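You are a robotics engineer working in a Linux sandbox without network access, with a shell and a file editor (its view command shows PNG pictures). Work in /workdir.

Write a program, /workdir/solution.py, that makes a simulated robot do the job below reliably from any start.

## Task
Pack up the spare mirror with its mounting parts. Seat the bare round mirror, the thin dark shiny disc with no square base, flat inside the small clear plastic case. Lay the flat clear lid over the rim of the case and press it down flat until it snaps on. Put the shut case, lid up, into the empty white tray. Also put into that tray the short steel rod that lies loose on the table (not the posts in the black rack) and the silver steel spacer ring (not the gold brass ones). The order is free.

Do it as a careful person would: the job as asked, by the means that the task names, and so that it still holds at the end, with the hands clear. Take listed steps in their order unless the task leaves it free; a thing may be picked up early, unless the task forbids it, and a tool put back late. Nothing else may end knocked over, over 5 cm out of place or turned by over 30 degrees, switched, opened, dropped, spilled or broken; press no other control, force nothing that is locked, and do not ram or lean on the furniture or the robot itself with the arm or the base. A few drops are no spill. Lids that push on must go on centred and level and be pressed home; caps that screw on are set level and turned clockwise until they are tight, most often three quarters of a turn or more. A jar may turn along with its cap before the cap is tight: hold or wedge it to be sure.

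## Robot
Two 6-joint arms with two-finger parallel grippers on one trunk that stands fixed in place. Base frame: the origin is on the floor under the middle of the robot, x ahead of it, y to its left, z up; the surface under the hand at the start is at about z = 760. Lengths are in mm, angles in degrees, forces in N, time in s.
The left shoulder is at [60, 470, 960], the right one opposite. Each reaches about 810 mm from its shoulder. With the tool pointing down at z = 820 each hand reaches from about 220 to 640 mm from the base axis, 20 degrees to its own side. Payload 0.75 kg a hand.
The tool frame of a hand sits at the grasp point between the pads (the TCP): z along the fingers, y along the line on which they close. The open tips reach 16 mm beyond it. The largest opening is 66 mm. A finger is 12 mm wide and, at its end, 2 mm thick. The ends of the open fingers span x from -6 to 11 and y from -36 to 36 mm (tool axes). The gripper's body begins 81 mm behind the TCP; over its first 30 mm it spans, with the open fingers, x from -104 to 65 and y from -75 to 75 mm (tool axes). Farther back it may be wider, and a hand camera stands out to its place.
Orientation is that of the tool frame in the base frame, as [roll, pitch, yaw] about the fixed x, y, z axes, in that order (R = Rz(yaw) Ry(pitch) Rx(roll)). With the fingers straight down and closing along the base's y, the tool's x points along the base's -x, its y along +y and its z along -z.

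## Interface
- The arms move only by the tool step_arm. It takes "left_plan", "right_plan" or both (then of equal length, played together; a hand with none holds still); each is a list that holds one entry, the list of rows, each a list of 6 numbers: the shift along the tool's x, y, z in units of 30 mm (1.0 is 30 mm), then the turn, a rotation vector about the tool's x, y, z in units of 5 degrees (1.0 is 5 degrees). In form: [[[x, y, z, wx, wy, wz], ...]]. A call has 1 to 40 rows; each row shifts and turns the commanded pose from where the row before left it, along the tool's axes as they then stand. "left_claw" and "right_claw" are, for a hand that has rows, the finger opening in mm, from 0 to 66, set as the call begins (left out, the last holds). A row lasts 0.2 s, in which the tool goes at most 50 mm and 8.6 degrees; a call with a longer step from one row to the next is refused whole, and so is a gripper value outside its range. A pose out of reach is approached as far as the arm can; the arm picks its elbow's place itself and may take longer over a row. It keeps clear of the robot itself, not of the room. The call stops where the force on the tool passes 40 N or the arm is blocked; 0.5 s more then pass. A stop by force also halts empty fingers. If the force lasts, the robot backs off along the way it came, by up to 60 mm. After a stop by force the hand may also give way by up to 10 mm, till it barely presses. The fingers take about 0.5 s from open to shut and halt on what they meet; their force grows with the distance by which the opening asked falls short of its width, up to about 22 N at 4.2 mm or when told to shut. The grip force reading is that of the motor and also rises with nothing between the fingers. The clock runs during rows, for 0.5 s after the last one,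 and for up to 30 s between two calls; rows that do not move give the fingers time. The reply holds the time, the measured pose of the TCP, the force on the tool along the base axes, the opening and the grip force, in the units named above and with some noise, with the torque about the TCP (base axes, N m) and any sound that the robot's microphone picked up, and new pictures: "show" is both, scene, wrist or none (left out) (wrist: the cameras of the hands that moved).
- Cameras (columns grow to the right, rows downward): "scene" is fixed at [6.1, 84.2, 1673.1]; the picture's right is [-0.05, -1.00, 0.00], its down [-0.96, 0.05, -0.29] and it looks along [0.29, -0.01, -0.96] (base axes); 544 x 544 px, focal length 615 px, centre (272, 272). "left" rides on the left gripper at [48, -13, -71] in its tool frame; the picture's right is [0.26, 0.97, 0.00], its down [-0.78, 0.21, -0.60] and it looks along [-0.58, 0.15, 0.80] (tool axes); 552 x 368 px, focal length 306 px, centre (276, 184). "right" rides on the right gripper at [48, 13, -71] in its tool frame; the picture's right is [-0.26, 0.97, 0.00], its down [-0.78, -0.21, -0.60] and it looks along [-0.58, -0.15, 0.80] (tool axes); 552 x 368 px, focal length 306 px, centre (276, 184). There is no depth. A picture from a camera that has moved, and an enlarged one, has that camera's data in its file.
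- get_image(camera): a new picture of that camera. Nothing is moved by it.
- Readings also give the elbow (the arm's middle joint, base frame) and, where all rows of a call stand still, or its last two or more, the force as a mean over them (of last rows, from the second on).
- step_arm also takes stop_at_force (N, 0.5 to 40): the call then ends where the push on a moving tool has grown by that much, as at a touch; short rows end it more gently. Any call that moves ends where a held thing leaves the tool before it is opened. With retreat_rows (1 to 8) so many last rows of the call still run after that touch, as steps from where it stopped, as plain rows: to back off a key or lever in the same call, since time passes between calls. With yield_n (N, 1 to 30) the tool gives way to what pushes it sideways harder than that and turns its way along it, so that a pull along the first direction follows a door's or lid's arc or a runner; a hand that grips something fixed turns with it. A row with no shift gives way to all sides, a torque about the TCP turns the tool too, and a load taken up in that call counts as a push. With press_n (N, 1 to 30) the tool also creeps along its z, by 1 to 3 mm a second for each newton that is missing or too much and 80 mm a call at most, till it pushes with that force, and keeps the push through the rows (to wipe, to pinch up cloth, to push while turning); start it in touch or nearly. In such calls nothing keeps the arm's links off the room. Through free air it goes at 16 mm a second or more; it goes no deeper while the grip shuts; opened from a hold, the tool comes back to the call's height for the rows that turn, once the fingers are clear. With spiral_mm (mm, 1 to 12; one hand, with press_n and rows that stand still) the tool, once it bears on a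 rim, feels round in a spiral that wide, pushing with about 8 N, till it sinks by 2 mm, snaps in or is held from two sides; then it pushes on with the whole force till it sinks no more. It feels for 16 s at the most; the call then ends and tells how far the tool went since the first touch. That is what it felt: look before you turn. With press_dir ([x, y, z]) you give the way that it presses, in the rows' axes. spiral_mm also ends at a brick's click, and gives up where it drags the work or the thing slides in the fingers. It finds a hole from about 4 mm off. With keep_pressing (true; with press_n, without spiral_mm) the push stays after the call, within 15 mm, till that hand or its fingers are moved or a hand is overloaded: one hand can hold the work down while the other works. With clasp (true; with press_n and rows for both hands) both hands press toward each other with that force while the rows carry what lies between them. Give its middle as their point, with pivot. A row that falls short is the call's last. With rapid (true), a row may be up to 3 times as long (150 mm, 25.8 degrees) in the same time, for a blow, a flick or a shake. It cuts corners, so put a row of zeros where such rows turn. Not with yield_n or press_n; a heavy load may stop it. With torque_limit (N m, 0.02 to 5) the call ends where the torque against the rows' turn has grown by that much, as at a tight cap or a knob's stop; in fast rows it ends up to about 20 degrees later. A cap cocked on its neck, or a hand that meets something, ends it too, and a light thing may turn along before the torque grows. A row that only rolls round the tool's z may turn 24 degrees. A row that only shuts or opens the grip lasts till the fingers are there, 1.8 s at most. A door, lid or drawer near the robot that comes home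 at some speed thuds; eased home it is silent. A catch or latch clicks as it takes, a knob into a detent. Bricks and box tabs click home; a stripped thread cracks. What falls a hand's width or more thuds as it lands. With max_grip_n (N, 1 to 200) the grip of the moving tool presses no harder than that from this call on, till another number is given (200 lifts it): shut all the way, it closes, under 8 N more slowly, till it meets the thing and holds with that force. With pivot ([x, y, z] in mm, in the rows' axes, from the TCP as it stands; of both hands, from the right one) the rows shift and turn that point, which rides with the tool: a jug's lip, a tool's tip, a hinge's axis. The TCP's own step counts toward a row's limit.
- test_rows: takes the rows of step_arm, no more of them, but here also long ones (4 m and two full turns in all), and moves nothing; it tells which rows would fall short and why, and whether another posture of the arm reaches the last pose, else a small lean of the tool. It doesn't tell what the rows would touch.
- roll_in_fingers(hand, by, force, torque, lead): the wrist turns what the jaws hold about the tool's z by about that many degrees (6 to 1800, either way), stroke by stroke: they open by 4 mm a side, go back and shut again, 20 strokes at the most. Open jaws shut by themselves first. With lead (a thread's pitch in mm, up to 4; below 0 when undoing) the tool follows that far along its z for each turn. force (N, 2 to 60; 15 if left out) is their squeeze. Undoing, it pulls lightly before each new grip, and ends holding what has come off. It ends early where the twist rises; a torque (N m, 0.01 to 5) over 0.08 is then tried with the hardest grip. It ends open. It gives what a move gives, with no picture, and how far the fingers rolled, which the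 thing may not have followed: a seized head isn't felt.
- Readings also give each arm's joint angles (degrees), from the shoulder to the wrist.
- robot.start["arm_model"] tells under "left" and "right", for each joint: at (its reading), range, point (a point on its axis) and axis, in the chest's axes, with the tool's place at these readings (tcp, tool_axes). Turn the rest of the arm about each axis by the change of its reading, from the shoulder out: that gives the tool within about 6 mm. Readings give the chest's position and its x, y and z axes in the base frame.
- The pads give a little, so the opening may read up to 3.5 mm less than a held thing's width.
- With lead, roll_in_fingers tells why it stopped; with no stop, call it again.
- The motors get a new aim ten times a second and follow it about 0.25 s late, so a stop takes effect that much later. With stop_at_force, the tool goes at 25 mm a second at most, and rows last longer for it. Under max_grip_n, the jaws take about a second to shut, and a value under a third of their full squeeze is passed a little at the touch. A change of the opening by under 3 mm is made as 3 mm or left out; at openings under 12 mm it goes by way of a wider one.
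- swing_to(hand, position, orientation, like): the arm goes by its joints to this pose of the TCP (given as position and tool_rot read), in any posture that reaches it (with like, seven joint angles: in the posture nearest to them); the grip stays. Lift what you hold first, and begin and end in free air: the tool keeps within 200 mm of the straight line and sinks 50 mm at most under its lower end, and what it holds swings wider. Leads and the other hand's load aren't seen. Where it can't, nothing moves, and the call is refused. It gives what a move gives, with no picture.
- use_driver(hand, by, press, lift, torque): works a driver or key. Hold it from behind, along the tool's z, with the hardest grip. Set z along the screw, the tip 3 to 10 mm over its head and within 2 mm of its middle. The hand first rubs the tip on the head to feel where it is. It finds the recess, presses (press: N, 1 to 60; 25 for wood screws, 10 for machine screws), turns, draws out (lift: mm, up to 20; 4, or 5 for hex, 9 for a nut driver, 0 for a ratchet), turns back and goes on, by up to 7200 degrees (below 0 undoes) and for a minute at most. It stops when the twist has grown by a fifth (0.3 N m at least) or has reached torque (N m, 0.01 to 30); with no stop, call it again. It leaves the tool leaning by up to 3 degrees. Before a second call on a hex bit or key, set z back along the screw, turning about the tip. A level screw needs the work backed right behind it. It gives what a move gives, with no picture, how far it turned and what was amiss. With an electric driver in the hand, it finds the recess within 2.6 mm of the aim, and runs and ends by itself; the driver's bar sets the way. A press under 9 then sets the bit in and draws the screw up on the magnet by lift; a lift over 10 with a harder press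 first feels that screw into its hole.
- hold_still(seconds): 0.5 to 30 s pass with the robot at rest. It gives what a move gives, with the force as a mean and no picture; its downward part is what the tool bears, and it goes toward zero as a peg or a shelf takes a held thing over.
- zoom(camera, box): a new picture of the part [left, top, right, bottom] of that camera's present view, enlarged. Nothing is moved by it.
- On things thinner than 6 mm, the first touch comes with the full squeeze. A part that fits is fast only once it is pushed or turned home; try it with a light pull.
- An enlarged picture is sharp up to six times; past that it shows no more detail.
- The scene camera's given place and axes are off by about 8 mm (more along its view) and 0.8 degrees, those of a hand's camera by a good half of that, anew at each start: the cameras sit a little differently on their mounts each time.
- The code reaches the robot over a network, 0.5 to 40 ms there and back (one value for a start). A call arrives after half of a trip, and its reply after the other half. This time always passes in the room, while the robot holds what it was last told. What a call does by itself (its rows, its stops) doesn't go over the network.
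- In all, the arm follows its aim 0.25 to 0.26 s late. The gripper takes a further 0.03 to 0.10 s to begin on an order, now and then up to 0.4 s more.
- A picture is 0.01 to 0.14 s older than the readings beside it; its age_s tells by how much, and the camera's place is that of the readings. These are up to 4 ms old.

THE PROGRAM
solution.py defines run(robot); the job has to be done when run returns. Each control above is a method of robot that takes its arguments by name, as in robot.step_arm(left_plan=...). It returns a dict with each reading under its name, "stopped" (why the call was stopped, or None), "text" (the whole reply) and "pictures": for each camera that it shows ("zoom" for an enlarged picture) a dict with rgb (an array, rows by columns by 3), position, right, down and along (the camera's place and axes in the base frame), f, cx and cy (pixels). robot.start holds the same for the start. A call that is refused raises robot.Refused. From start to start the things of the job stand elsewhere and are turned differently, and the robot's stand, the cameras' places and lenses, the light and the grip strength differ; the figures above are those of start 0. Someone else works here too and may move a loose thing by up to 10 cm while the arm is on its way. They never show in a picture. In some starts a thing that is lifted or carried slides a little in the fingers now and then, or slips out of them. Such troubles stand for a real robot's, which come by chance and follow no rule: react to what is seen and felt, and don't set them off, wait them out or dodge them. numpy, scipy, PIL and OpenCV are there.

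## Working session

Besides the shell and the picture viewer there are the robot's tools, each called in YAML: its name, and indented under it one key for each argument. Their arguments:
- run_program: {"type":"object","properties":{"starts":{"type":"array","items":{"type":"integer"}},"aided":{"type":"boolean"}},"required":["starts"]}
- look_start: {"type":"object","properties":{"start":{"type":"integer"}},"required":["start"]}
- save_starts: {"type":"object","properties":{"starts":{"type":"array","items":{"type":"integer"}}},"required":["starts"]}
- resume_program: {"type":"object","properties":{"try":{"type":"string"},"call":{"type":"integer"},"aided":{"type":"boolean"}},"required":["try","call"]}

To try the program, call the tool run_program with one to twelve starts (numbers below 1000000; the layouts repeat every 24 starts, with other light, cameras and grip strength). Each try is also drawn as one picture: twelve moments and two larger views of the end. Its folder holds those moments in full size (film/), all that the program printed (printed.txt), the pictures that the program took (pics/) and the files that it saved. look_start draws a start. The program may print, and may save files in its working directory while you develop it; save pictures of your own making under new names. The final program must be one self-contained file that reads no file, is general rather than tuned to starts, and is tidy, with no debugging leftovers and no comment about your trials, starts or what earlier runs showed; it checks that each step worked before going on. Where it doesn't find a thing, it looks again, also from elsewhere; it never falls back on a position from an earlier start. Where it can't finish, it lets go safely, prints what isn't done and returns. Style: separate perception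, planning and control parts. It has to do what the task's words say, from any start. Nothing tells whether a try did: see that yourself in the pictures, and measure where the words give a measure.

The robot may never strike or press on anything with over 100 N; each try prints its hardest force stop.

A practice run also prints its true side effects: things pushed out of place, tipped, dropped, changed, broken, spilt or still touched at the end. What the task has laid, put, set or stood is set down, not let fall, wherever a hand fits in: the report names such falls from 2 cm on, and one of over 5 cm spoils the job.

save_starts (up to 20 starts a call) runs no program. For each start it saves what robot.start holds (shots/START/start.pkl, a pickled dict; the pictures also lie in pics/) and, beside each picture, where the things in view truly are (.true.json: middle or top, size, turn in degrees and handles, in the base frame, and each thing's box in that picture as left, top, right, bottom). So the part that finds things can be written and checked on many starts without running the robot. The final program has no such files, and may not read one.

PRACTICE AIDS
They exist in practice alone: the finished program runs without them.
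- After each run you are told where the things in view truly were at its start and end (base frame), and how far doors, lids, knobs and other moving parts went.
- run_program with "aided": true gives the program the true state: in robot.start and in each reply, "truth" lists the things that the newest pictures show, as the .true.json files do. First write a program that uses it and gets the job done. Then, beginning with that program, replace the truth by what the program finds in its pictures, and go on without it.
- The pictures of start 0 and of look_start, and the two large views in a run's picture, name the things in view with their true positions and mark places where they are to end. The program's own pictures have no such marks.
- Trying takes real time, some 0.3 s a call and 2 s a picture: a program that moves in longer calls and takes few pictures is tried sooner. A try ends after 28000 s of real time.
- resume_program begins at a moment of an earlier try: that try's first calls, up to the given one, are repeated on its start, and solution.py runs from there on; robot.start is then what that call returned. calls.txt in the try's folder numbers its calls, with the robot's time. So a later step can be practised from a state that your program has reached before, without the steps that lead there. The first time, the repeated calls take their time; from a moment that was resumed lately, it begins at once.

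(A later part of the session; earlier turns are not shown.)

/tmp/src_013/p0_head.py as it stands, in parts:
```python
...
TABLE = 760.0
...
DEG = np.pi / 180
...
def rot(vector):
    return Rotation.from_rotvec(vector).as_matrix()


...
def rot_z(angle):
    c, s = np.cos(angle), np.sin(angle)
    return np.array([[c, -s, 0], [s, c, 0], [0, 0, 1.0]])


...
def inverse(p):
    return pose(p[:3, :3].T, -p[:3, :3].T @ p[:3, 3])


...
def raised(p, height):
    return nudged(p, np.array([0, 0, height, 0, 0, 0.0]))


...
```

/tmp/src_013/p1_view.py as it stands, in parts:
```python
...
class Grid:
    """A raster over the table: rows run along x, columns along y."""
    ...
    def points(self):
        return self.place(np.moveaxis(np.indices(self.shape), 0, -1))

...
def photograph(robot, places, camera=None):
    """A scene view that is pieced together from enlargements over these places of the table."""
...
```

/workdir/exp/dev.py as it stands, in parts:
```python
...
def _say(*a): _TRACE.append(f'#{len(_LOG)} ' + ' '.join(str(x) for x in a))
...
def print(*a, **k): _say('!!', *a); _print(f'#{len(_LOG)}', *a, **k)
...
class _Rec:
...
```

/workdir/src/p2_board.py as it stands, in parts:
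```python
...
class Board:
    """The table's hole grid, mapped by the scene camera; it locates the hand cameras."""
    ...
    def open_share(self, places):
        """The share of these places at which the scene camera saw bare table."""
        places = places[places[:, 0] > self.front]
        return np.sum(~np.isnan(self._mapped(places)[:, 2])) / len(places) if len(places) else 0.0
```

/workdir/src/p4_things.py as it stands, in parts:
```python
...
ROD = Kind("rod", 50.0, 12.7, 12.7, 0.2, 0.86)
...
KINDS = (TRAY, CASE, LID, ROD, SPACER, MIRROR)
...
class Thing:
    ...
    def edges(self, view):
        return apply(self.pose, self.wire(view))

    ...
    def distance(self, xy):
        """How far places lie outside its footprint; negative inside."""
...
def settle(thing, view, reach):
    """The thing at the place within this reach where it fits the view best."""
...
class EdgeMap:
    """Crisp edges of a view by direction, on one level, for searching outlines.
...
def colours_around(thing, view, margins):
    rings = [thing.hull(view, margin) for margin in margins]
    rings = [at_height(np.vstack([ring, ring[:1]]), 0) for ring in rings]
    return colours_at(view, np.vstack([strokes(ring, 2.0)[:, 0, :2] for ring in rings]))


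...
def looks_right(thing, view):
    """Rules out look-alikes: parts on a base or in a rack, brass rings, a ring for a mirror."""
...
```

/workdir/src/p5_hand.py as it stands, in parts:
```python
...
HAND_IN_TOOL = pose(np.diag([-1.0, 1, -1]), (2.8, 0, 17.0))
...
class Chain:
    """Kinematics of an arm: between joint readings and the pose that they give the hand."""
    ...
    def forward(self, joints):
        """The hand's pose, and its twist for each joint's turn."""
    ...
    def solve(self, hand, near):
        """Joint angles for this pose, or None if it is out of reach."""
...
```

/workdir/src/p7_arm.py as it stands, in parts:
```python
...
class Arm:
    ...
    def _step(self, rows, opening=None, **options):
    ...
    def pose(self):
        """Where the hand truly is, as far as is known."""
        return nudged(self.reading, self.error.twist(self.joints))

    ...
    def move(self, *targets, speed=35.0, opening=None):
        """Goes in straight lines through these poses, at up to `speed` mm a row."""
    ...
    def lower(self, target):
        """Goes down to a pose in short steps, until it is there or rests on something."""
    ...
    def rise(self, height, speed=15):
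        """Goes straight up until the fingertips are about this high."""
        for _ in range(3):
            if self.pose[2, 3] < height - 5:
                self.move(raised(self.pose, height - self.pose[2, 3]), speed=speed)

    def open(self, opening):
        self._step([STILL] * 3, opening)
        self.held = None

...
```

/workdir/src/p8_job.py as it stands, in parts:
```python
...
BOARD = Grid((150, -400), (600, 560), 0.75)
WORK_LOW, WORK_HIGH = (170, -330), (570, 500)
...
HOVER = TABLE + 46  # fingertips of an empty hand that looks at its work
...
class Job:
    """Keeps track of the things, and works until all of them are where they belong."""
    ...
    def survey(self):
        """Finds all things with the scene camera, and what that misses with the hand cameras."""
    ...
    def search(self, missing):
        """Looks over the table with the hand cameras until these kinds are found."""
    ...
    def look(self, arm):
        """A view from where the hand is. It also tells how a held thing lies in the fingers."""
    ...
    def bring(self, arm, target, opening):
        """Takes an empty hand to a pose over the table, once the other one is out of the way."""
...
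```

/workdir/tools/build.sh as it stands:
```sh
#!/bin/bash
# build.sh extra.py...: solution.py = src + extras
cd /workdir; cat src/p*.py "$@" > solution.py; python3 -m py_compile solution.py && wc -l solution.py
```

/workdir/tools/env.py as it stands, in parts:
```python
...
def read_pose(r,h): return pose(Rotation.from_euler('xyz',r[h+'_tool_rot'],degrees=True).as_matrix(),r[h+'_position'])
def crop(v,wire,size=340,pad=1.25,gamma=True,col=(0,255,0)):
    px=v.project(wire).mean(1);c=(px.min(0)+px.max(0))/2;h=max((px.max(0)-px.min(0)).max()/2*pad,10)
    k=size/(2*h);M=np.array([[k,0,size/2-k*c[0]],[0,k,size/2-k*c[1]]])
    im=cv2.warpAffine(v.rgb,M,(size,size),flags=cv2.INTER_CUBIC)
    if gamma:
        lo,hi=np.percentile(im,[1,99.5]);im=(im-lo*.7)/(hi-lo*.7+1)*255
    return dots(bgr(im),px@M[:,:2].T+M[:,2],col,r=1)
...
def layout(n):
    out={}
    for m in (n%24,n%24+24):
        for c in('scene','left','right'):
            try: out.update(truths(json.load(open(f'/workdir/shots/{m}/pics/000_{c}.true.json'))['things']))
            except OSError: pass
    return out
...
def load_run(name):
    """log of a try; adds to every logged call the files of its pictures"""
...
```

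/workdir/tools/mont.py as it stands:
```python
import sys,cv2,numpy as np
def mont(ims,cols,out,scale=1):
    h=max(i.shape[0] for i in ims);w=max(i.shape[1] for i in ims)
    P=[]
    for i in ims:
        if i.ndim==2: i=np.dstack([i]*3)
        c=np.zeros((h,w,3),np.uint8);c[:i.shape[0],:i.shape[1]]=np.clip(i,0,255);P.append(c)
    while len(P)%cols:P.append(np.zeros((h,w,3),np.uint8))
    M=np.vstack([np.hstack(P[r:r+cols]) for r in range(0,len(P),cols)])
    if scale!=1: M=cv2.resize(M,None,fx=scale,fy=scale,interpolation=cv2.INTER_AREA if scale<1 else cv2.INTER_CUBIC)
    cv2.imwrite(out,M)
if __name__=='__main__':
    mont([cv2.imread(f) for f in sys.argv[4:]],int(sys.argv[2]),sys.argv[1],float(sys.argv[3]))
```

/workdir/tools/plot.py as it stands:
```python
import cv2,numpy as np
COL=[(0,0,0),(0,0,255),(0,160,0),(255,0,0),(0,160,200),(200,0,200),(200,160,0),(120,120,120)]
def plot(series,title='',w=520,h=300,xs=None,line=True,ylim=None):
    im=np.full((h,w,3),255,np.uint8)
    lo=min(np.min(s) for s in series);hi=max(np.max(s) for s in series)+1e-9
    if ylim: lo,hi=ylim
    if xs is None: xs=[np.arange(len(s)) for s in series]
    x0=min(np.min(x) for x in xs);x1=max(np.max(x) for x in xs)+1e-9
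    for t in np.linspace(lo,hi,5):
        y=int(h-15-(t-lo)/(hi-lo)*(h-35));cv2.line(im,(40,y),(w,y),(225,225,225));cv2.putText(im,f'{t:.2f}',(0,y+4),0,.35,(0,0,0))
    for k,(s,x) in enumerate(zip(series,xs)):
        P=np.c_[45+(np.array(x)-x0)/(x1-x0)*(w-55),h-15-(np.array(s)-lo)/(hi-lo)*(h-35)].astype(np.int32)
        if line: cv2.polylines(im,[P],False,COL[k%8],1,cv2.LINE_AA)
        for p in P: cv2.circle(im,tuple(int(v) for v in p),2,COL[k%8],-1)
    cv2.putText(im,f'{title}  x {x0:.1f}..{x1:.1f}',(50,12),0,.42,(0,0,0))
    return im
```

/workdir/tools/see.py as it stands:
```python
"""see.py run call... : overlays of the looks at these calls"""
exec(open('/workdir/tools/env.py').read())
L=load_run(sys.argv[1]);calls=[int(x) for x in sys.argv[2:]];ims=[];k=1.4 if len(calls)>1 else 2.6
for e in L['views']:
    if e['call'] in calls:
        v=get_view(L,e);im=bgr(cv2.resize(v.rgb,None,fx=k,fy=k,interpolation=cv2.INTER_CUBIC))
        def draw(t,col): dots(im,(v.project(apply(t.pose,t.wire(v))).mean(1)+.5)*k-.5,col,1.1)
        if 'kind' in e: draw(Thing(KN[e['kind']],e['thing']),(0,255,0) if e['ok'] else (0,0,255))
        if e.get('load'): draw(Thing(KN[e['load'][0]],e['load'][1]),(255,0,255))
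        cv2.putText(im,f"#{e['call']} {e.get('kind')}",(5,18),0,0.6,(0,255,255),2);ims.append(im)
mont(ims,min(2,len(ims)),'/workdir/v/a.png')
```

```bash
cd /workdir; cut -c1-170 runs/014_start7/trace.txt | sed -n 7,24p; grep -E "lowered|\{" runs/014_start[567]/trace.txt | cut -c15-150; python3 tools/see.py 014_start7 15 21
```

```text
#9 PLAN case -> None right cost 4.5
#13   r sees case: (358.4,-44.3,760.0 y113.2 t0.0) moved 0.3 s1.00 v1.00 hand (350.3,-30.0,801.2 y-67.2 t0.3) 
#15   r sees case: (358.3,-44.4,760.0 y113.1 t0.0) moved 0.1 s0.97 v0.82 hand (359.8,-43.7,789.9 y-66.7 t0.3) 
#17   lowered 4>3.6/5N 2>-0.3/3N off [-0.  -0.2 -0.3  0.1  0.  -0. ]
#18   grip w49.3
#21   held case (1.9,-0.8,-13.7 y-179.6 t2.0) w49.3 
#28   lowered 4>4.8/5N 2>3.5/5N 0>3.7/6N 0>3.5/12N 0>3.1/16N off [-0.2  1.4  3.   0.8  0.2 -0.3]
#31   r sees case: (335.1,1.8,760.0 y119.4 t0.0) moved 0.4 s1.00 v0.99 hand (326.7,10.6,808.1 y-60.7 t2.3) 
#31 PLAN mirror -> case right cost 3.4
#33   r sees mirror: (299.2,-122.2,760.0 y0.0 t0.0) moved 0.2 s0.94 v1.00 hand (298.3,-119.7,811.4 y0.0 t0.5) 
#35   r sees mirror: NO hand (298.4,-124.2,766.1 y0.3 t0.1) 
#35 PLAN mirror -> case right cost 3.4
#38   r sees mirror: (299.2,-122.2,760.0 y0.0 t0.0) moved 0.1 s0.90 v1.00 hand (298.7,-123.3,804.1 y-0.4 t0.4) 
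#40   r sees mirror: (299.1,-122.1,759.9 y0.0 t0.0) moved 0.1 s0.91 v1.00 hand (297.4,-121.2,769.3 y0.3 t0.4) 
#43   lowered 4>5.3/5N 2>1.6/4N 0>-0.2/4N off [ 0.2  0.2 -0.2  0.2 -0.2  0. ]
#44   grip w24.2
#46   held mirror (1.7,-0.5,-5.2 y-0.0 t3.3) w24.2 
#48   held mirror (1.7,-0.5,-5.4 y-0.0 t3.6) w24.2 
5/trace.txt:#18   lowered 4>4.7/4N 2>1.3/-6N 0>0.1/3N off [ 0.4 -0.6  0.1 -0.1  0.2 -0. ]
5/trace.txt:#26   lowered 4>5.1/5N 2>2.5/6N 0>-0.6/5N off [ 0.9 -0.4 -0.6 -0.1 -0.  -0.4]
5/trace.txt:#36   lowered 4>3.4/5N 2>1.2/4N 0>-0.4/4N off [ 0.7 -0.3 -0.4  0.1 -0.2 -0.3]
5/trace.txt:#49   lowered 4>2.9/4N 2>0.9/3N 0>0.8/4N 0>-0.3/4N off [ 0.   0.5 -0.3  0.1 -0.1  0.1]
5/trace.txt:#59   lowered 4>4.6/4N 2>2.4/6N 0>-0.6/6N off [ 0.5 -0.5 -0.6  0.  -0.3 -0.3]
5/trace.txt:#70   lowered 4>4.4/4N 2>1.5/4N 0>0.2/9N off [-0.8  0.7  0.2  0.1 -0.  -0.1]
5/trace.txt:#80   lowered 4>5.8/6N 2>1.7/7N 0>1.8/11N 0>1.8/10N 0>1.7/14N off [ 0.8  0.7  1.6  0.3 -0.  -0.1]
5/trace.txt:#81    {} 6 F [3.1, 3.4, 11.0] p [274.0, 8.1, 804.3]
5/trace.txt:#82    {} 12 F [3.2, 2.8, 16.0] p [274.1, 9.0, 803.9]
5/trace.txt:#83    {'heard': 'snap'} 18 F [0.5, -1.8, 22.1] p [274.7, 11.4, 802.6]
5/trace.txt:#99   lowered 4>3.1/4N 2>3.0/3N 0>1.2/6N 0>-1.5/4N off [-0.8  0.9 -1.5  0.5 -0.1 -0.1]
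5/trace.txt:#112   lowered 4>3.0/6N 2>2.3/6N 0>0.7/8N 0>-0.3/3N off [ 1.   0.3 -0.3  0.1  0.2 -0. ]
5/trace.txt:#122   lowered 4>5.3/6N 2>2.1/4N 0>0.5/5N off [ 0.1 -1.3  0.5 -0.3 -0.3 -0.2]
5/trace.txt:#134   lowered 4>4.5/5N 2>3.1/6N 0>-0.7/5N off [-0.6  0.2 -0.7 -0.1  0.1 -0.2]
5/trace.txt:#144   lowered 4>4.3/5N 2>1.3/6N 0>0.2/6N off [ 0.7 -0.4  0.2 -0.2 -0.2  0.1]
5/trace.txt:#156   lowered 4>3.4/6N 2>1.8/5N 0>0.0/4N off [-1.   0.8  0.   0.1  0.  -0.6]
6/trace.txt:#17   lowered 4>4.5/5N 2>1.8/4N 0>-1.3/3N off [-0.8 -1.1 -1.3 -0.2  0.2  0.3]
6/trace.txt:#25   lowered 4>3.8/5N 2>1.7/5N 0>-0.2/7N off [ 1.1 -0.1 -0.2 -0.1 -0.3  0.1]
6/trace.txt:#35   lowered 4>4.4/6N 2>1.7/6N 0>-0.4/5N off [-0.3 -1.1 -0.4 -0.3 -0.1 -0.3]
6/trace.txt:#47   lowered 4>5.1/6N 2>1.2/4N 0>-0.5/4N off [ 0.3  0.2 -0.5 -0.  -0.2  0.3]
6/trace.txt:#57   lowered 4>4.0/5N 2>1.7/6N 0>0.4/5N off [ 1.   0.4  0.4  0.2 -0.   0.1]
6/trace.txt:#68   lowered 4>3.9/4N 2>2.5/4N 0>0.3/3N off [ 0.1  0.2  0.3  0.2  0.1 -0.1]
6/trace.txt:#77   lowered 4>4.7/3N 2>2.1/6N 0>2.0/5N 0>1.7/12N off [ 1.   2.   1.7  0.3 -0.1 -0. ]
6/trace.txt:#78    {} 6 F [0.0, 1.5, 11.1] p [273.5, -37.7, 805.1]
6/trace.txt:#79    {} 12 F [-1.0, -0.8, 16.1] p [274.0, -36.5, 804.9]
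6/trace.txt:#80    {'heard': 'snap'} 18 F [-3.7, -3.7, 21.5] p [274.7, -35.6, 804.0]
6/trace.txt:#94   lowered 4>2.5/3N 0>0.5/2N off [-0.5 -1.7  0.5 -0.2 -0.1 -0.2]
6/trace.txt:#106   lowered 4>3.0/5N 2>2.2/4N 0>0.1/4N off [ 1.  -1.2  0.1 -0.2 -0.3  0.1]
6/trace.txt:#116   lowered 4>4.3/6N 2>1.2/4N 0>-1.4/3N off [-1.5  2.4 -1.4  0.5  0.2  0.3]
6/trace.txt:#128   lowered 4>3.5/3N 2>3.0/4N 0>-0.1/5N off [-0.5 -0.8 -0.1 -0.3 -0.1 -0.1]
6/trace.txt:#139   lowered 4>3.9/6N 2>1.9/5N 0>0.8/5N 0>0.0/3N off [ 0.2 -0.5  0.  -0.3  0.2 -0.1]
6/trace.txt:#151   lowered 4>4.5/6N 2>2.5/2N 0>0.5/4N off [ 1.4  0.2  0.5 -0.  -0.1  0.2]
7/trace.txt:#17   lowered 4>3.6/5N 2>-0.3/3N off [-0.  -0.2 -0.3  0.1  0.  -0. ]
7/trace.txt:#28   lowered 4>4.8/5N 2>3.5/5N 0>3.7/6N 0>3.5/12N 0>3.1/16N off [-0.2  1.4  3.   0.8  0.2 -0.3]
7/trace.txt:#43   lowered 4>5.3/5N 2>1.6/4N 0>-0.2/4N off [ 0.2  0.2 -0.2  0.2 -0.2  0. ]
7/trace.txt:#55   lowered 4>4.5/4N 2>1.2/5N 0>-0.4/5N off [-1.2 -0.1 -0.4 -0.2  0.1  0.4]
7/trace.txt:#67   lowered 4>4.5/4N 2>1.8/4N 0>1.4/5N 0>2.3/-6N 0>-1.4/4N off [-1.  -1.3 -1.4 -0.1  0.1 -0.1]
7/trace.txt:#80   lowered 4>3.2/4N 2>0.9/-5N 0>0.4/-4N off [-0.5 -1.   0.4  0.2 -0.1 -0.1]
7/trace.txt:#89   lowered 4>4.3/5N 2>1.6/2N 0>1.2/9N 0>1.2/10N 0>1.4/4N off [ 0.4  0.3  1.4  0.1 -0.1  0. ]
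7/trace.txt:#90    {} 6 F [-4.7, -4.5, 10.5] p [333.7, 0.9, 800.9]
7/trace.txt:#91    {'heard': 'snap'} 12 F [-2.4, -1.8, 14.6] p [335.2, 2.6, 799.9]
7/trace.txt:#105   lowered 4>3.3/4N 2>0.5/4N off [-0.7 -0.3  0.5  0.1 -0.1  0. ]
7/trace.txt:#119   lowered 4>4.1/5N 2>2.3/4N 0>1.3/7N 0>0.9/6N 0>0.4/9N off [ 1.  -0.9  0.4 -0.1 -0.3 -0.1]
7/trace.txt:#129   lowered 4>3.9/4N 2>4.7/5N 0>-2.7/6N off [-0.3  0.6 -2.7 -0.1 -0.   0. ]
7/trace.txt:#142   lowered 4>3.1/5N 2>1.5/4N 0>1.6/5N 0>-1.9/3N off [-1.   0.5 -1.9  0.4  0.  -0.1]
7/trace.txt:#153   lowered 4>2.6/5N 0>-1.2/4N off [-0.3 -0.  -1.2 -0.2  0.2  0.1]
7/trace.txt:#161   lowered 4>3.2/4N 2>2.0/3N 0>-0.6/5N off [-0.6  0.6 -0.6 -0.   0.2  0.1]
7/trace.txt:#174   lowered 4>4.0/5N 2>3.1/5N 0>0.1/4N off [-0.6 -0.3  0.1 -0.   0.2 -0.2]
7/trace.txt:#185   lowered 4>1.2/5N 0>-1.1/4N off [ 0.9 -2.1 -1.1 -0.4 -0.1 -0.2]
```

View /workdir/v/a.png

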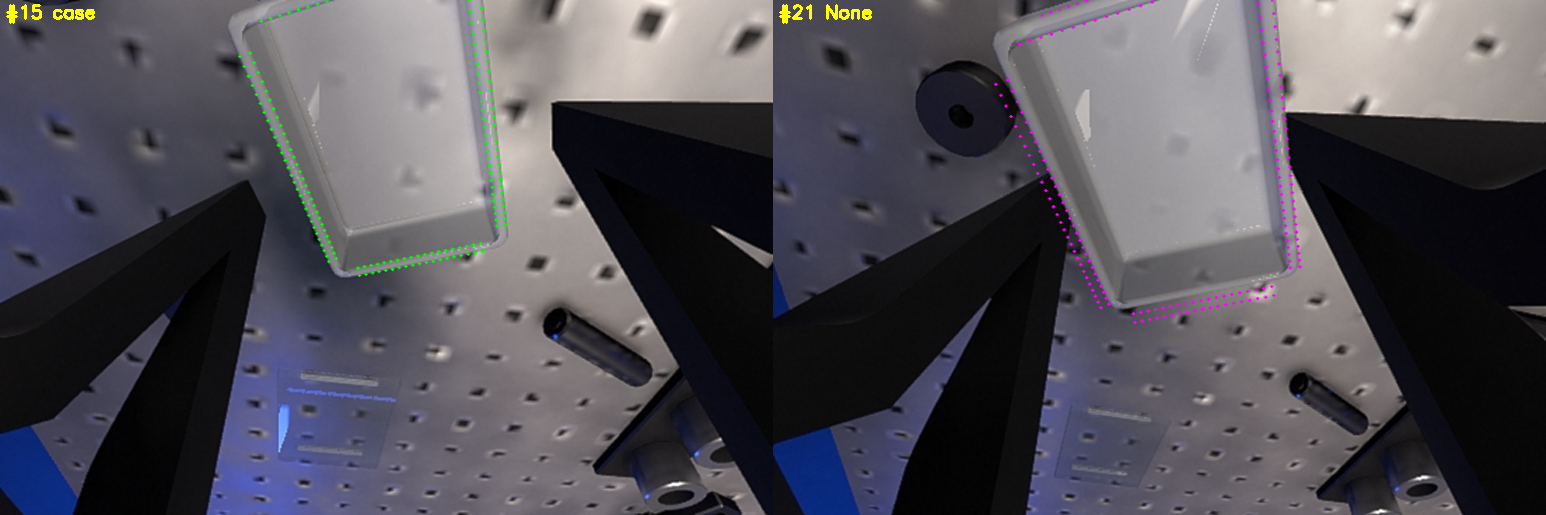

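```bash
cd /workdir; cat > /tmp/k1.py <<'EOF'
exec(open('/workdir/tools/env.py').read())
for name in ('014_start4','014_start5','014_start6','014_start7','013_start1'):
  L=load_run(name)
  for side in('left','right'):
    ch=Chain(L['start'],side);cmd=read_pose(L['start'],side);D=[];T=[]
    for n,k,r in L['log']:
        if n!='step_arm' or side+'_plan' not in k: continue
        if 'press_n' in k or r['stopped']: break
        for row in k[side+'_plan'][0]: cmd=cmd@pose(rot(np.array(row[3:])*5*DEG),np.array(row[:3])*30)
        rough=DEG*np.array(r[side+'_joint angles'])[ch.used];rd=read_pose(r,side)
        q=ch.solve(rd@HAND_IN_TOOL,rough);qc=ch.solve(cmd@HAND_IN_TOOL,q)
        if qc is None: continue
        hand,J=ch.forward(q);F=np.array(r[side+'_force']);M=np.array(r[side+'_moment'])*1000+np.cross(rd[:3,3]-hand[:3,3],F)
        D.append(qc-q);T.append(-J.T@np.r_[F,M]/1000)
    D,T=np.array(D),np.array(T)
    if len(D)<15: continue
    out=[]
    for j in range(6):
        a,b=np.polyfit(D[:,j],T[:,j],1);out.append(f'{a:6.1f}/{b:5.2f}({np.corrcoef(D[:,j],T[:,j])[0,1]:.2f})')
    print(name,side[0],len(D),*out)
EOF
python3 /tmp/k1.py
```

```text
014_start4 l 31   59.5/-0.13(0.52)   26.2/-0.03(0.26)  356.0/-3.49(0.62)   10.0/-0.07(0.41)  189.8/-0.16(0.29)   -0.8/-0.00(-0.10)
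014_start4 r 71   26.1/-0.09(0.26)   16.3/-0.04(0.18)  270.4/ 1.64(0.70)    4.4/-0.03(0.15)   35.5/ 0.45(0.20)    3.4/ 0.01(0.45)
014_start5 l 73   37.2/ 0.01(0.33)   81.0/ 0.28(0.67)  344.3/-1.60(0.79)    1.1/-0.03(0.06)  -16.4/-0.49(-0.05)    3.0/ 0.01(0.33)
014_start5 r 72   60.3/ 0.02(0.44)   75.0/ 0.29(0.47)  433.4/-0.73(0.77)   15.8/ 0.06(0.56)    2.3/-0.48(0.00)    1.9/ 0.01(0.20)
014_start6 l 71   64.2/-0.10(0.45)   85.4/-0.05(0.65)  378.3/-1.39(0.79)    3.0/-0.03(0.14)   -3.9/-0.56(-0.01)    1.9/-0.01(0.20)
014_start6 r 70   85.5/ 0.00(0.55)   79.3/ 0.18(0.54)  385.0/-0.43(0.84)    2.8/-0.01(0.10)  -12.6/-0.47(-0.03)    1.0/-0.00(0.10)
014_start7 l 75   21.5/ 0.04(0.22)   89.9/ 0.16(0.70)  301.6/-1.16(0.73)   -0.9/-0.01(-0.04)   -7.4/-0.22(-0.02)    0.6/-0.00(0.07)
014_start7 r 81   94.8/-0.03(0.61)   61.0/ 0.08(0.36)  299.3/-1.41(0.75)    5.4/-0.03(0.17) -160.9/-1.11(-0.43)    2.0/-0.00(0.23)
013_start1 l 67   41.3/ 0.01(0.27)  107.2/ 0.53(0.69)  228.8/-1.36(0.59)    6.4/-0.05(0.23)   18.9/-0.32(0.07)    3.2/ 0.01(0.32)
013_start1 r 73   76.3/-0.01(0.48)   85.1/ 0.22(0.61)  305.2/-1.50(0.62)    8.7/-0.03(0.28)   -0.6/-0.61(-0.00)    2.4/ 0.01(0.33)
```

```bash
cd /workdir; cat > exp/stiff.py <<'EOF'


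def run(robot):
    r = _Rec(robot); j = Job(r); j.survey(); out = []
    for side, xy, yaw in (('right', (262, 10), 0), ('right', (250, -200), 60), ('left', (240, 60), -30)):
        arm = j.arms[side]
        top = pose(rot_z(yaw * DEG), (*xy, TABLE))
        j.bring(arm, raised(top, 46), 16); arm.look(j.board)
        for ratio in (0, 0.4, 0.8):
            arm.move(raised(top, 10), speed=10); arm.lower(top)
            radial = arm.pose[:2, 3] - arm.chain.shoulder[:2]; radial /= np.linalg.norm(radial)
            aim = arm.joints + arm.slack + arm.strain
            step = arm.reading @ inverse(HAND_IN_TOOL); d = step[:3, :3].T @ np.r_[-ratio * radial, -1] * 2.5 / 30
            rows = [(arm.joints, aim, arm.force)]; n = 0; p0 = arm.reading[:3, 3]
            while n < 14 and arm.force[2] < 28:
                rep = arm._step([[*d, 0, 0, 0]]); n += 1
                if rep['stopped']: break
                dd = arm.reading[:3, 3] - p0
                _say(side, ratio, n, 'rad %.1f tan %.1f z %.1f' % (dd[:2] @ radial, dd[:2] @ radial[::-1] * 1, dd[2]), 'Frad %.1f Fz %.1f' % (arm.force[:2] @ radial, arm.force[2]))
            arm._step([[*(-d), 0, 0, 0]] * n)
            arm.rise(HOVER)
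    st = {a: b for a, b in robot.start.items() if a != 'pictures'}
    pickle.dump(dict(start=st, log=_LOG, views=_VIEWS, spots=_SPOTS), open('log.pkl', 'wb'))
    open('trace.txt', 'w').write('\n'.join(_TRACE) + '\n')
EOF
tools/build.sh exp/dev.py exp/stiff.py
```

```text
1866 solution.py
```

run_program:
  starts: [4]
  aided: true

```text
start 4: the program ran to its end; ended at 177 s after 140 calls; force stops 1, the hardest at 40 N; side effects: none; picture: runs/015_start4/film.png
truly, at the start (base frame, mm): round mirror middle [225.0, -63.0, 763.0], turned -105.0 degrees; edge case top [378.0, -26.0, 764.0], turned -163.0 degrees; clear optics case middle [378.0, -26.0, 771.0], turned -163.0 degrees; drying tray top [393.0, 250.0, 761.0], turned 12.0 degrees; steel post middle [293.0, 143.0, 766.0], turned -174.0 degrees; drying tray middle [393.0, 250.0, 769.0], turned 12.0 degrees; steel spacer middle [391.0, 133.0, 765.0], turned -174.0 degrees; lid middle [520.0, 210.0, 810.0], turned -90.0 degrees; lid middle [535.0, 385.0, 943.0], turned -90.0 degrees; crystal jar middle [520.0, 210.0, 786.0], turned -90.0 degrees; lab beaker middle [535.0, 290.0, 807.0], turned -90.0 degrees; optics case lid middle [350.0, -140.0, 763.0], turned -90.0 degrees; thumbscrew middle [508.0, 133.0, 775.0], turned -90.0 degrees; deionised water bottle middle [535.0, 385.0, 854.0], turned -90.0 degrees; upper mirror knob middle [517.0, -232.0, 862.0], turned to 0.0 degrees (shut 0.0, open 120.0); long optical post middle [510.0, -20.0, 803.0], turned -90.0 degrees
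truly, at the end (base frame, mm): round mirror middle [225.0, -63.0, 763.0], turned -105.0 degrees; edge case top [378.0, -26.0, 764.0], turned -163.0 degrees; clear optics case middle [378.0, -26.0, 771.0], turned -163.0 degrees; drying tray top [393.0, 250.0, 761.0], turned 12.0 degrees; steel post middle [293.0, 143.0, 766.0], turned -174.0 degrees; drying tray middle [393.0, 250.0, 769.0], turned 12.0 degrees; steel spacer middle [391.0, 133.0, 765.0], turned -174.0 degrees; optics case lid middle [350.0, -140.0, 763.0], turned -90.0 degrees; thumbscrew middle [508.0, 87.0, 775.0], turned -90.0 degrees; long optical post middle [510.0, -20.0, 803.0], turned -90.0 degrees; thumbscrew middle [508.0, 133.0, 775.0], turned -90.0 degrees; screw tray middle [520.0, 100.0, 771.0], turned -90.0 degrees; thumbscrew middle [532.0, 64.0, 775.0], turned -90.0 degrees; short optical post middle [510.0, -60.0, 791.0], turned -90.0 degrees; thumbscrew middle [532.0, 110.0, 775.0], turned -90.0 degrees; post rack middle [510.0, -80.0, 773.0], turned -90.0 degrees
truly, parts that move: upper mirror knob turns from 0 (shut) to 120 (open) degrees: 0 at the start, 0 to 0 on the way, 0 at the end; lower mirror knob turns from 0 (shut) to 120 (open) degrees: 0 at the start, 0 to 0 on the way, 0 at the end; waveplate lever turns from 0 (shut) to 46 (open) degrees: -0 at the start, -0 to -0 on the way, -0 at the end; filter wheel turns from 0 (shut) to 270 (open) degrees: 0 at the start, 0 to 0 on the way, 0 at the end
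```

```bash
cd /workdir; grep -v spot runs/015_start4/trace.txt | cut -c1-110
```

```text
#16   lowered 4>2.0/4N 0>0.1/5N off [ 0.6  0.6  0.1 -0.2  0.  -0.2]
#17 right 0 1 rad 0.6 tan 0.4 z 0.1 Frad -13.0 Fz 7.9
#18 right 0 2 rad 0.9 tan 0.6 z -0.0 Frad -15.7 Fz 11.5
#19 right 0 3 rad 1.2 tan 0.7 z -0.0 Frad -18.1 Fz 13.7
#20 right 0 4 rad 1.4 tan 0.8 z -0.0 Frad -21.6 Fz 16.7
#21 right 0 5 rad 1.5 tan 0.8 z 0.1 Frad -21.3 Fz 21.6
#22 right 0 6 rad 1.7 tan 0.9 z 0.1 Frad -27.5 Fz 23.1
#23    {'stopped': 'stopped in row 1 (right hand): the force on the tool passed its limit at 40 N (the reading
#28   lowered 4>6.2/6N 2>0.3/4N off [-0.7 -1.9  0.3 -0.4  0.2  0.5]
#29 right 0.4 1 rad 1.0 tan 0.9 z -0.1 Frad 5.4 Fz 9.1
#30 right 0.4 2 rad 1.2 tan 1.0 z -0.1 Frad 5.1 Fz 11.5
#31 right 0.4 3 rad 1.6 tan 1.2 z -0.0 Frad 13.0 Fz 15.4
#32 right 0.4 4 rad 1.6 tan 1.2 z -0.0 Frad 9.6 Fz 17.3
#33 right 0.4 5 rad 2.1 tan 1.6 z 0.1 Frad 9.4 Fz 20.1
#34 right 0.4 6 rad 2.2 tan 1.7 z 0.2 Frad 7.2 Fz 22.3
#35 right 0.4 7 rad 2.2 tan 1.7 z 0.3 Frad 7.6 Fz 24.2
#36 right 0.4 8 rad 2.2 tan 1.6 z 0.3 Frad 7.2 Fz 24.7
#37 right 0.4 9 rad 2.4 tan 1.8 z 0.3 Frad 2.1 Fz 28.3
#44   lowered 4>3.6/4N 2>1.7/3N 0>1.4/-8N 0>0.4/-5N off [-0.5 -0.8  0.4 -0.2 -0.1 -0. ]
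#45 right 0.8 1 rad -0.7 tan -0.9 z -0.1 Frad 24.4 Fz -4.5
#46 right 0.8 2 rad -1.1 tan -1.2 z -0.0 Frad 24.9 Fz -3.5
#47 right 0.8 3 rad -1.0 tan -1.3 z 0.3 Frad 24.9 Fz -1.4
#48 right 0.8 4 rad -1.1 tan -1.3 z 0.4 Frad 25.1 Fz -0.6
#49 right 0.8 5 rad -1.3 tan -1.5 z 0.5 Frad 24.3 Fz 0.1
#50 right 0.8 6 rad -1.5 tan -1.6 z 0.4 Frad 25.9 Fz 2.3
#51 right 0.8 7 rad -1.7 tan -1.7 z 0.5 Frad 26.2 Fz 4.0
#52 right 0.8 8 rad -1.9 tan -1.8 z 1.0 Frad 27.2 Fz 5.1
#53 right 0.8 9 rad -1.9 tan -1.7 z 1.0 Frad 26.0 Fz 8.0
#54 right 0.8 10 rad -2.2 tan -1.9 z 1.0 Frad 27.0 Fz 6.7
#55 right 0.8 11 rad -2.2 tan -1.9 z 1.1 Frad 26.2 Fz 11.2
#56 right 0.8 12 rad -2.3 tan -1.9 z 1.1 Frad 25.8 Fz 11.9
#57 right 0.8 13 rad -2.5 tan -2.2 z 1.2 Frad 25.9 Fz 14.0
#58 right 0.8 14 rad -2.6 tan -2.2 z 1.3 Frad 25.7 Fz 15.4
#68   lowered 4>4.7/5N 2>2.1/6N 0>1.3/6N 0>0.4/9N off [ 0.2 -0.3  0.4  0.1  0.   0.1]
#69 right 0 1 rad 0.1 tan 0.1 z -0.1 Frad -16.2 Fz 15.8
#70 right 0 2 rad 0.2 tan 0.2 z -0.1 Frad -16.0 Fz 24.1
#71 right 0 3 rad 0.2 tan 0.3 z -0.2 Frad -18.5 Fz 30.0
#77   lowered 4>3.8/6N 2>1.1/6N 0>0.2/7N off [-0.2 -1.4  0.2 -0.1 -0.1  0.3]
#78 right 0.4 1 rad 0.1 tan 0.1 z 0.0 Frad -6.8 Fz 15.5
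#79 right 0.4 2 rad 0.1 tan 0.2 z 0.0 Frad -9.7 Fz 22.0
#80 right 0.4 3 rad 0.1 tan 0.2 z -0.1 Frad -4.4 Fz 28.4
#86   lowered 4>4.1/6N 2>0.6/6N 0>0.3/16N off [-0.6 -1.4  0.3 -0.3  0.1  0. ]
#87 right 0.8 1 rad -0.0 tan -0.0 z 0.1 Frad 4.5 Fz 16.4
#88 right 0.8 2 rad -0.0 tan -0.0 z 0.1 Frad 3.5 Fz 22.1
#89 right 0.8 3 rad -0.0 tan -0.0 z 0.2 Frad 3.5 Fz 26.8
#90 right 0.8 4 rad 0.0 tan 0.0 z 0.1 Frad -0.4 Fz 33.1
#104   lowered 4>4.6/6N 2>0.7/5N 0>0.7/4N 0>0.7/8N 0>0.8/11N off [-0.2 -0.7  0.8  0.2 -0.4 -0.1]
#105 left 0 1 rad 0.1 tan -0.0 z 0.0 Frad -12.8 Fz 14.2
#106 left 0 2 rad 0.3 tan -0.1 z -0.0 Frad -7.9 Fz 19.9
#107 left 0 3 rad 0.4 tan -0.1 z -0.1 Frad -10.8 Fz 23.5
#108 left 0 4 rad 0.4 tan -0.2 z -0.1 Frad -14.3 Fz 29.4
#116   lowered 4>4.1/6N 2>0.9/5N 0>0.9/5N 0>1.0/12N 0>1.0/11N off [ 0.1 -0.9  1.  -0.2  0.1 -0.2]
#117 left 0.4 1 rad 0.2 tan -0.1 z 0.0 Frad 7.4 Fz 16.4
#118 left 0.4 2 rad 0.2 tan -0.1 z -0.0 Frad 9.3 Fz 16.1
#119 left 0.4 3 rad 0.3 tan -0.1 z 0.1 Frad 6.9 Fz 20.8
#120 left 0.4 4 rad 0.3 tan -0.0 z 0.1 Frad 5.1 Fz 23.5
#121 left 0.4 5 rad 0.3 tan -0.1 z 0.2 Frad 4.6 Fz 27.5
#122 left 0.4 6 rad 0.4 tan -0.0 z 0.2 Frad 3.1 Fz 32.4
#130   lowered 4>4.4/6N 2>1.9/5N 0>1.0/8N 0>0.8/17N off [-0.6 -0.4  0.8 -0.1  0.1  0.4]
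#131 left 0.8 1 rad 0.0 tan 0.0 z 0.1 Frad 8.8 Fz 16.8
#132 left 0.8 2 rad 0.1 tan 0.0 z 0.2 Frad 8.6 Fz 17.8
#133 left 0.8 3 rad 0.0 tan 0.1 z 0.4 Frad 9.7 Fz 18.8
#134 left 0.8 4 rad -0.0 tan 0.1 z 0.5 Frad 9.5 Fz 20.1
#135 left 0.8 5 rad -0.0 tan 0.3 z 0.6 Frad 10.0 Fz 24.0
#136 left 0.8 6 rad -0.1 tan 0.3 z 0.6 Frad 11.3 Fz 24.9
#137 left 0.8 7 rad -0.0 tan 0.3 z 0.7 Frad 13.6 Fz 26.9
#138 left 0.8 8 rad -0.1 tan 0.4 z 0.8 Frad 12.5 Fz 31.3
```

```bash
cd /workdir; cat > /tmp/k2.py <<'EOF'
exec(open('/workdir/tools/env.py').read())
L=load_run('015_start4')
D=[];T=[];G=[];g=0
for side in('left','right'):
    ch=Chain(L['start'],side);cmd=read_pose(L['start'],side)
    for i,(n,k,r) in enumerate(L['log']):
        if n!='step_arm' or side+'_plan' not in k: continue
        rows=k[side+'_plan'][0]
        for row in rows: cmd=cmd@pose(rot(np.array(row[3:])*5*DEG),np.array(row[:3])*30)
        rd=read_pose(r,side)
        if r['stopped']: cmd=rd;g+=1;continue
        if len(rows)!=1 or not any(rows[0]): g+=1;continue
        rough=DEG*np.array(r[side+'_joint angles'])[ch.used]
        q=ch.solve(rd@HAND_IN_TOOL,rough);qc=ch.solve(cmd@HAND_IN_TOOL,q)
        hand,J=ch.forward(q);F=np.array(r[side+'_force']);M=np.array(r[side+'_moment'])*1000+np.cross(rd[:3,3]-hand[:3,3],F)
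        D.append(qc-q);T.append(-J.T@np.r_[F,M]/1000);G.append(g)
        if i%3==0: print(i+1,side[0],(qc-q)/DEG,T[-1],'J_z',J[2]/1000)
D,T,G=map(np.array,(D,T,G));D0,T0=D.copy(),T.copy()
for g in set(G): D[G==g]-=D[G==g].mean(0);T[G==g]-=T[G==g].mean(0)
print('K',(D*T).sum(0)/(D*D).sum(0),'corr',(D*T).sum(0)/np.sqrt((D*D).sum(0)*(T*T).sum(0)))
print('K abs',(D0*T0).sum(0)/(D0*D0).sum(0))
EOF
python3 /tmp/k2.py
```

```text
106 l [ 0.08  1.14 -0.03  0.18 -1.11  0.1 ] [-0.09  6.92  0.8   0.   -2.24  0.16] J_z [-0.   -0.46 -0.24 -0.   -0.01  0.  ]
118 l [ 0.09  0.89  1.34  0.12 -1.29  0.18] [-0.21  8.26  6.59  0.06  1.1   0.06] J_z [-0.   -0.46 -0.24  0.   -0.01  0.  ]
121 l [ 0.08  1.88  1.31  0.11 -1.39  0.19] [-0.03 12.42  7.28  0.14  0.1   0.05] J_z [-0.   -0.46 -0.24  0.   -0.01  0.  ]
130 l [ 0.23  0.57  0.54 -0.49 -0.75  0.27] [-0.43  7.21  5.74 -0.28  0.89 -0.11] J_z [-0.   -0.46 -0.24  0.   -0.01  0.  ]
133 l [ 0.14  1.43  0.79 -0.31 -0.49  0.1 ] [-0.49  9.57  7.45 -0.3   1.28 -0.15] J_z [-0.   -0.46 -0.24  0.   -0.01  0.  ]
136 l [ 0.08  2.24  1.15 -0.29 -0.43  0.09] [-0.69 12.66  9.62 -0.29  1.78 -0.11] J_z [-0.   -0.46 -0.24  0.   -0.02  0.  ]
19 r [-0.07  1.25  0.23  0.28 -1.39 -0.12] [-0.48  3.15 -3.3  -0.23 -4.31  0.02] J_z [ 0.   -0.53 -0.27 -0.   -0.    0.  ]
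22 r [-0.12  2.07  0.24  0.34 -2.1  -0.18] [ 0.26  6.04 -4.34  0.03 -6.49  0.03] J_z [ 0.   -0.53 -0.27 -0.   -0.    0.  ]
31 r [-0.01  1.25  0.38 -0.14 -0.36  0.08] [-0.39  9.64  7.69 -0.07  1.77  0.06] J_z [ 0.   -0.53 -0.27 -0.   -0.    0.  ]
34 r [-0.02  1.88  0.81 -0.12 -0.75  0.08] [-0.7  12.08  7.45 -0.15  0.56  0.05] J_z [ 0.   -0.53 -0.27 -0.   -0.01  0.  ]
37 r [-0.02  2.53  1.2  -0.16 -1.24  0.13] [-0.44 14.08  7.1  -0.1  -0.58  0.03] J_z [ 0.   -0.53 -0.27 -0.   -0.01  0.  ]
46 r [ 0.03 -1.08  0.79  0.38 -0.1  -0.52] [ 0.26  2.37  7.32  0.06  4.55 -0.07] J_z [ 0.   -0.52 -0.27 -0.   -0.    0.  ]
49 r [ 0.01 -0.58  1.56  0.38 -0.38 -0.42] [ 0.08  4.11  8.13  0.1   4.42 -0.  ] J_z [ 0.   -0.52 -0.27 -0.   -0.01  0.  ]
52 r [ 0.02  0.34  1.49  0.42  0.19 -0.5 ] [ 0.18  7.28 10.65  0.07  5.09 -0.04] J_z [ 0.   -0.52 -0.27 -0.   -0.01  0.  ]
55 r [ 0.05  1.15  1.57  0.35  0.69 -0.49] [-0.29 10.21 11.99 -0.    4.95 -0.01] J_z [ 0.   -0.52 -0.27 -0.   -0.02  0.  ]
58 r [ 0.06  1.82  1.99  0.3   0.68 -0.41] [-0.47 12.25 12.99 -0.05  4.92  0.01] J_z [ 0.   -0.52 -0.27 -0.   -0.02  0.  ]
70 r [-0.02  2.12 -0.7  -0.08 -0.25  0.32] [ 0.1   4.94 -3.1   0.25 -3.42  0.07] J_z [ 0.   -0.34 -0.18 -0.   -0.   -0.  ]
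79 r [-0.04  1.61  0.02 -0.15 -0.07  0.08] [-0.15  5.19 -0.88 -0.08 -2.35 -0.11] J_z [ 0.   -0.34 -0.17 -0.   -0.   -0.  ]
88 r [ 0.21  1.62  0.26 -0.1  -0.04 -0.32] [ 1.    7.32  4.7   0.27 -0.   -0.15] J_z [ 0.   -0.34 -0.18 -0.   -0.   -0.  ]
K [-80.29 213.09 258.4    7.54  59.72   9.67] corr [-0.13  0.96  0.82  0.08  0.65  0.31]
K abs [  7.83 289.17 380.11  10.66  76.75   4.8 ]
```

```bash
cd /workdir; cat >> tools/env.py <<'EOF'
class Replay:
    """a robot that gives back the logged scene pictures from a call on"""
    def __init__(s,L,i): s.L,s.i=L,i
    def _next(s,**k):
        r=s.L['log'][s.i][2];s.i+=1
        return {'pictures':{c:{**p,'rgb':cv2.imread(p['file'])[...,::-1]} for c,p in r['pictures'].items()}}
    get_image=zoom=_next
PLACES=Grid((200, -260), (541, 441), 20).points().reshape(-1, 2)
def surveys(L):
    """(call, view, board) for each survey of a try"""
    board=None
    for i,(n,k,r) in enumerate(L['log']):
        if n=='get_image':
            v=photograph(Replay(L,i),PLACES,board and board.scene_pose);board=board or Board([v],BOARD)
            yield i+1,v,board
EOF
cat > /tmp/f1.py <<'EOF'
exec(open('/workdir/tools/env.py').read())
L=load_run('014_start4');c,v,board=next(surveys(L));E=EdgeMap(v,WORK_LOW,WORK_HIGH,TABLE+10);ims=[]
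for g in E.search(ROD):
    t=settle(g,v,6);places=Grid(t.xy-140,t.xy+140,10).points().reshape(-1,2)
    o=[round(board.open_share(places[(t.distance(places)>a)&(t.distance(places)<b)]),2) for a,b in((15,55),(8,30))]
    print(t.xy,round(g.support,2),round(t.support,2),looks_right(t,v),o)
    ims.append(crop(v,t.edges(v),250,2.5,False))
mont(ims,6,'/workdir/v/a.png')
EOF
python3 /tmp/f1.py
```

```text
[524.88 -29.49] 0.96 0.96 True [np.float64(0.42), np.float64(0.44)]
[281.77 143.68] 0.94 0.97 True [np.float64(0.96), np.float64(0.96)]
[371.26 -49.54] 0.86 0.42 True [np.float64(0.87), np.float64(0.7)]
[401.9  -22.38] 0.85 0.4 True [np.float64(0.84), np.float64(0.85)]
[524.88 -29.46] 0.83 0.96 True [np.float64(0.42), np.float64(0.44)]
[386.92 -44.56] 0.8 0.37 True [np.float64(0.88), np.float64(0.78)]
[373.65 -48.79] 0.79 0.41 True [np.float64(0.92), np.float64(0.8)]
[470.91 106.02] 0.77 0.44 True [np.float64(0.58), np.float64(0.48)]
[470.97 118.85] 0.76 0.44 True [np.float64(0.58), np.float64(0.52)]
[281.77 143.69] 0.76 0.97 True [np.float64(0.96), np.float64(0.96)]
[471.2  130.28] 0.76 0.49 True [np.float64(0.59), np.float64(0.62)]
[365.35 -51.47] 0.75 0.36 True [np.float64(0.87), np.float64(0.74)]
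```

View /workdir/v/a.png

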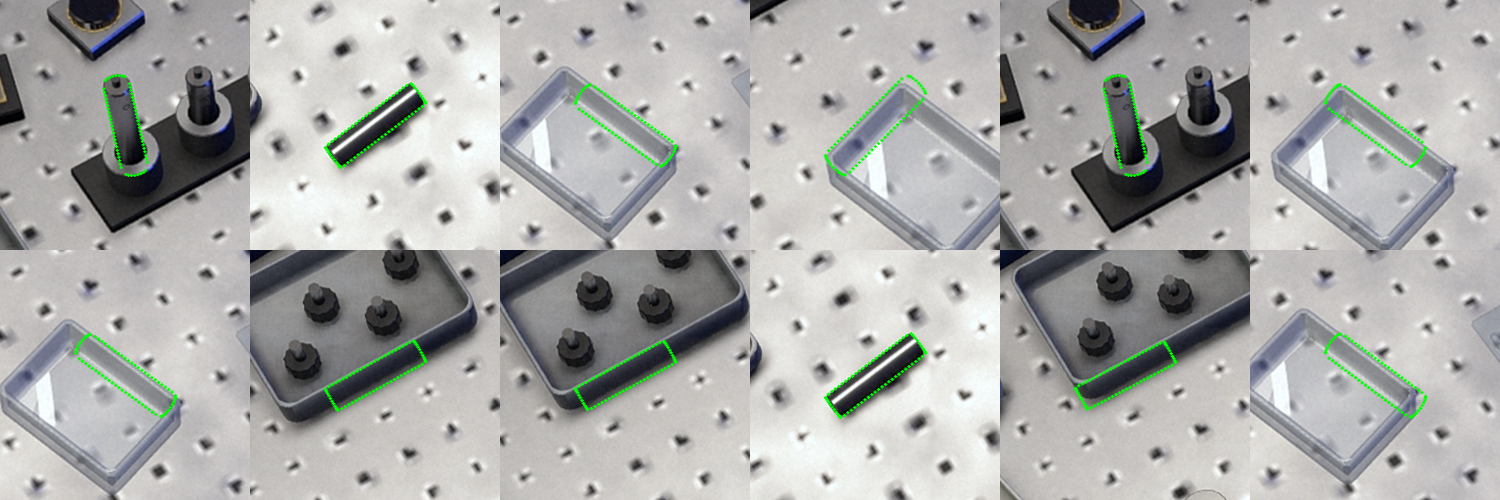

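```bash
cd /workdir; cat > /tmp/f2.py <<'EOF'
exec(open('/workdir/tools/env.py').read())
names=sys.argv[1:]
def dark(t,v):
    table=np.percentile(colours_around(t,v,(15,25,35)),70,axis=0).mean()+10
    return [round(float(np.mean(colours_around(t,v,m).mean(1)<0.4*table)),2) for m in((2.5,4,6),(6,10,14))]
for name in names:
    L=load_run(name);c,v,board=next(surveys(L));E=EdgeMap(v,WORK_LOW,WORK_HIGH,TABLE+10)
    T=layout(int(name.split('start')[1]));out=[]
    for k in KINDS:
        seen=[]
        for g in E.search(k):
            t=settle(g,v,6)
            if any(np.linalg.norm(t.xy-s)<3 for s in seen): continue
            seen.append(t.xy);true=np.linalg.norm(t.xy-T[k].xy)<20
            if t.support<k.sure-0.06 or t.shown<0.5 or (not true and any(o.distance(t.xy)<12 for o in T.values())): continue
            places=Grid(t.xy-140,t.xy+140,10).points().reshape(-1,2)
            o=board.open_share(places[np.abs(t.distance(places)-25)<15])
            ok=looks_right(t,v)
            if true: out.append(f'{k.name[:3]} {t.support:.2f} o{o:.2f} d{dark(t,v)[1]}'+('' if ok else ' REJ'))
            elif ok: print(name,'FALSE',k.name,t.xy.round(),f's{t.support:.2f}/{k.sure} o{o:.2f}',dark(t,v))
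    print(name,' | '.join(out))
EOF
python3 /tmp/f2.py 013_start0 013_start1 013_start2 013_start3 & python3 /tmp/f2.py 014_start4 014_start5 014_start6 014_start7; wait
```

```text
014_start4 FALSE rod [525. -29.] s0.96/0.86 o0.41 [0.25, 0.43]
014_start4 tra 0.93 o0.81 d0.05 | tra 0.91 o0.90 d0.02 | cas 1.00 o0.99 d0.01 | lid 1.00 o0.98 d0.02 | rod 0.97 o0.96 d0.01 | spa 0.98 o0.97 d0.02 | mir 1.00 o1.00 d0.06
014_start5 FALSE tray [554.  97.] s0.75/0.8 o0.43 [0.29, 0.24]
014_start5 FALSE tray [561.  97.] s0.79/0.8 o0.41 [0.3, 0.24]
014_start5 FALSE tray [257. 261.] s0.74/0.8 o0.78 [0.32, 0.34]
014_start5 FALSE rod [535. -36.] s0.81/0.86 o0.44 [0.31, 0.44]
014_start5 FALSE spacer ring [512. 211.] s0.88/0.86 o0.65 [0.26, 0.13]
014_start5 FALSE spacer ring [512. 205.] s0.84/0.86 o0.68 [0.24, 0.1]
014_start5 tra 1.00 o0.95 d0.02 | cas 1.00 o1.00 d0.02 | lid 1.00 o0.97 d0.03 | rod 1.00 o0.98 d0.02 | spa 0.99 o0.91 d0.02 | mir 1.00 o1.00 d0.03
014_start6 tra 0.93 o0.88 d0.01 | tra 0.99 o0.88 d0.01 | cas 1.00 o0.88 d0.02 | lid 1.00 o0.89 d0.02 | rod 1.00 o0.86 d0.01 | spa 1.00 o0.99 d0.01 | mir 1.00 o1.00 d0.01
014_start7 FALSE case [519.  20.] s0.88/0.88 o0.47 [0.07, 0.03]
014_start7 FALSE case [509.  30.] s0.83/0.88 o0.52 [0.11, 0.06]
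014_start7 tra 1.00 o0.64 d0.01 | cas 1.00 o1.00 d0.01 | cas 0.93 o1.00 d0.01 | lid 1.00 o1.00 d0.02 | rod 1.00 o0.66 d0.02 | spa 0.98 o1.00 d0.01 | mir 0.99 o1.00 d0.01
013_start0 FALSE tray [264.  23.] s0.77/0.8 o0.90 [0.33, 0.34]
013_start0 FALSE tray [264.  47.] s0.77/0.8 o0.90 [0.32, 0.34]
013_start0 FALSE rod [550. -16.] s0.87/0.86 o0.36 [0.28, 0.43]
013_start0 FALSE spacer ring [525. 225.] s0.85/0.86 o0.60 [0.32, 0.18]
013_start0 tra 0.96 o0.95 d0.01 | tra 0.98 o0.90 d0.02 | cas 1.00 o1.00 d0.0 | cas 0.82 o1.00 d0.01 | lid 1.00 o1.00 d0.02 | rod 1.00 o0.96 d0.0 | rod 0.82 o1.00 d0.0 | spa 1.00 o0.96 d0.05 | mir 0.98 o1.00 d0.02
013_start1 FALSE rod [538. -35.] s0.86/0.86 o0.41 [0.28, 0.43]
013_start1 FALSE mirror [524. 190.] s0.76/0.8 o0.81 [0.26, 0.18]
013_start1 tra 1.00 o0.97 d0.11 | cas 1.00 o0.90 d0.01 | cas 0.85 o0.91 d0.01 | lid 1.00 o1.00 d0.03 | rod 1.00 o0.89 d0.01 | spa 0.96 o0.99 d0.01 | mir 1.00 o1.00 d0.01
013_start2 FALSE tray [557.  96.] s0.76/0.8 o0.44 [0.3, 0.27]
013_start2 FALSE spacer ring [510. 208.] s0.86/0.86 o0.69 [0.37, 0.14]
013_start2 tra 0.96 o0.91 d0.02 | tra 0.97 o0.90 d0.02 | cas 1.00 o0.97 d0.02 | cas 0.82 o0.94 d0.02 | cas 0.88 o0.95 d0.02 | lid 1.00 o1.00 d0.03 | rod 1.00 o0.68 d0.06 | spa 1.00 o0.97 d0.01 | mir 1.00 o1.00 d0.01
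013_start3 FALSE rod [527. -23.] s0.80/0.86 o0.43 [0.26, 0.44]
013_start3 FALSE spacer ring [509. 216.] s0.83/0.86 o0.56 [0.25, 0.15]
013_start3 tra 1.00 o0.92 d0.02 | tra 0.97 o0.90 d0.02 | tra 0.79 o0.86 d0.03 | cas 1.00 o1.00 d0.01 | lid 1.00 o1.00 d0.03 | rod 1.00 o0.86 d0.01 | spa 0.99 o1.00 d0.01 | mir 1.00 o1.00 d0.03
```

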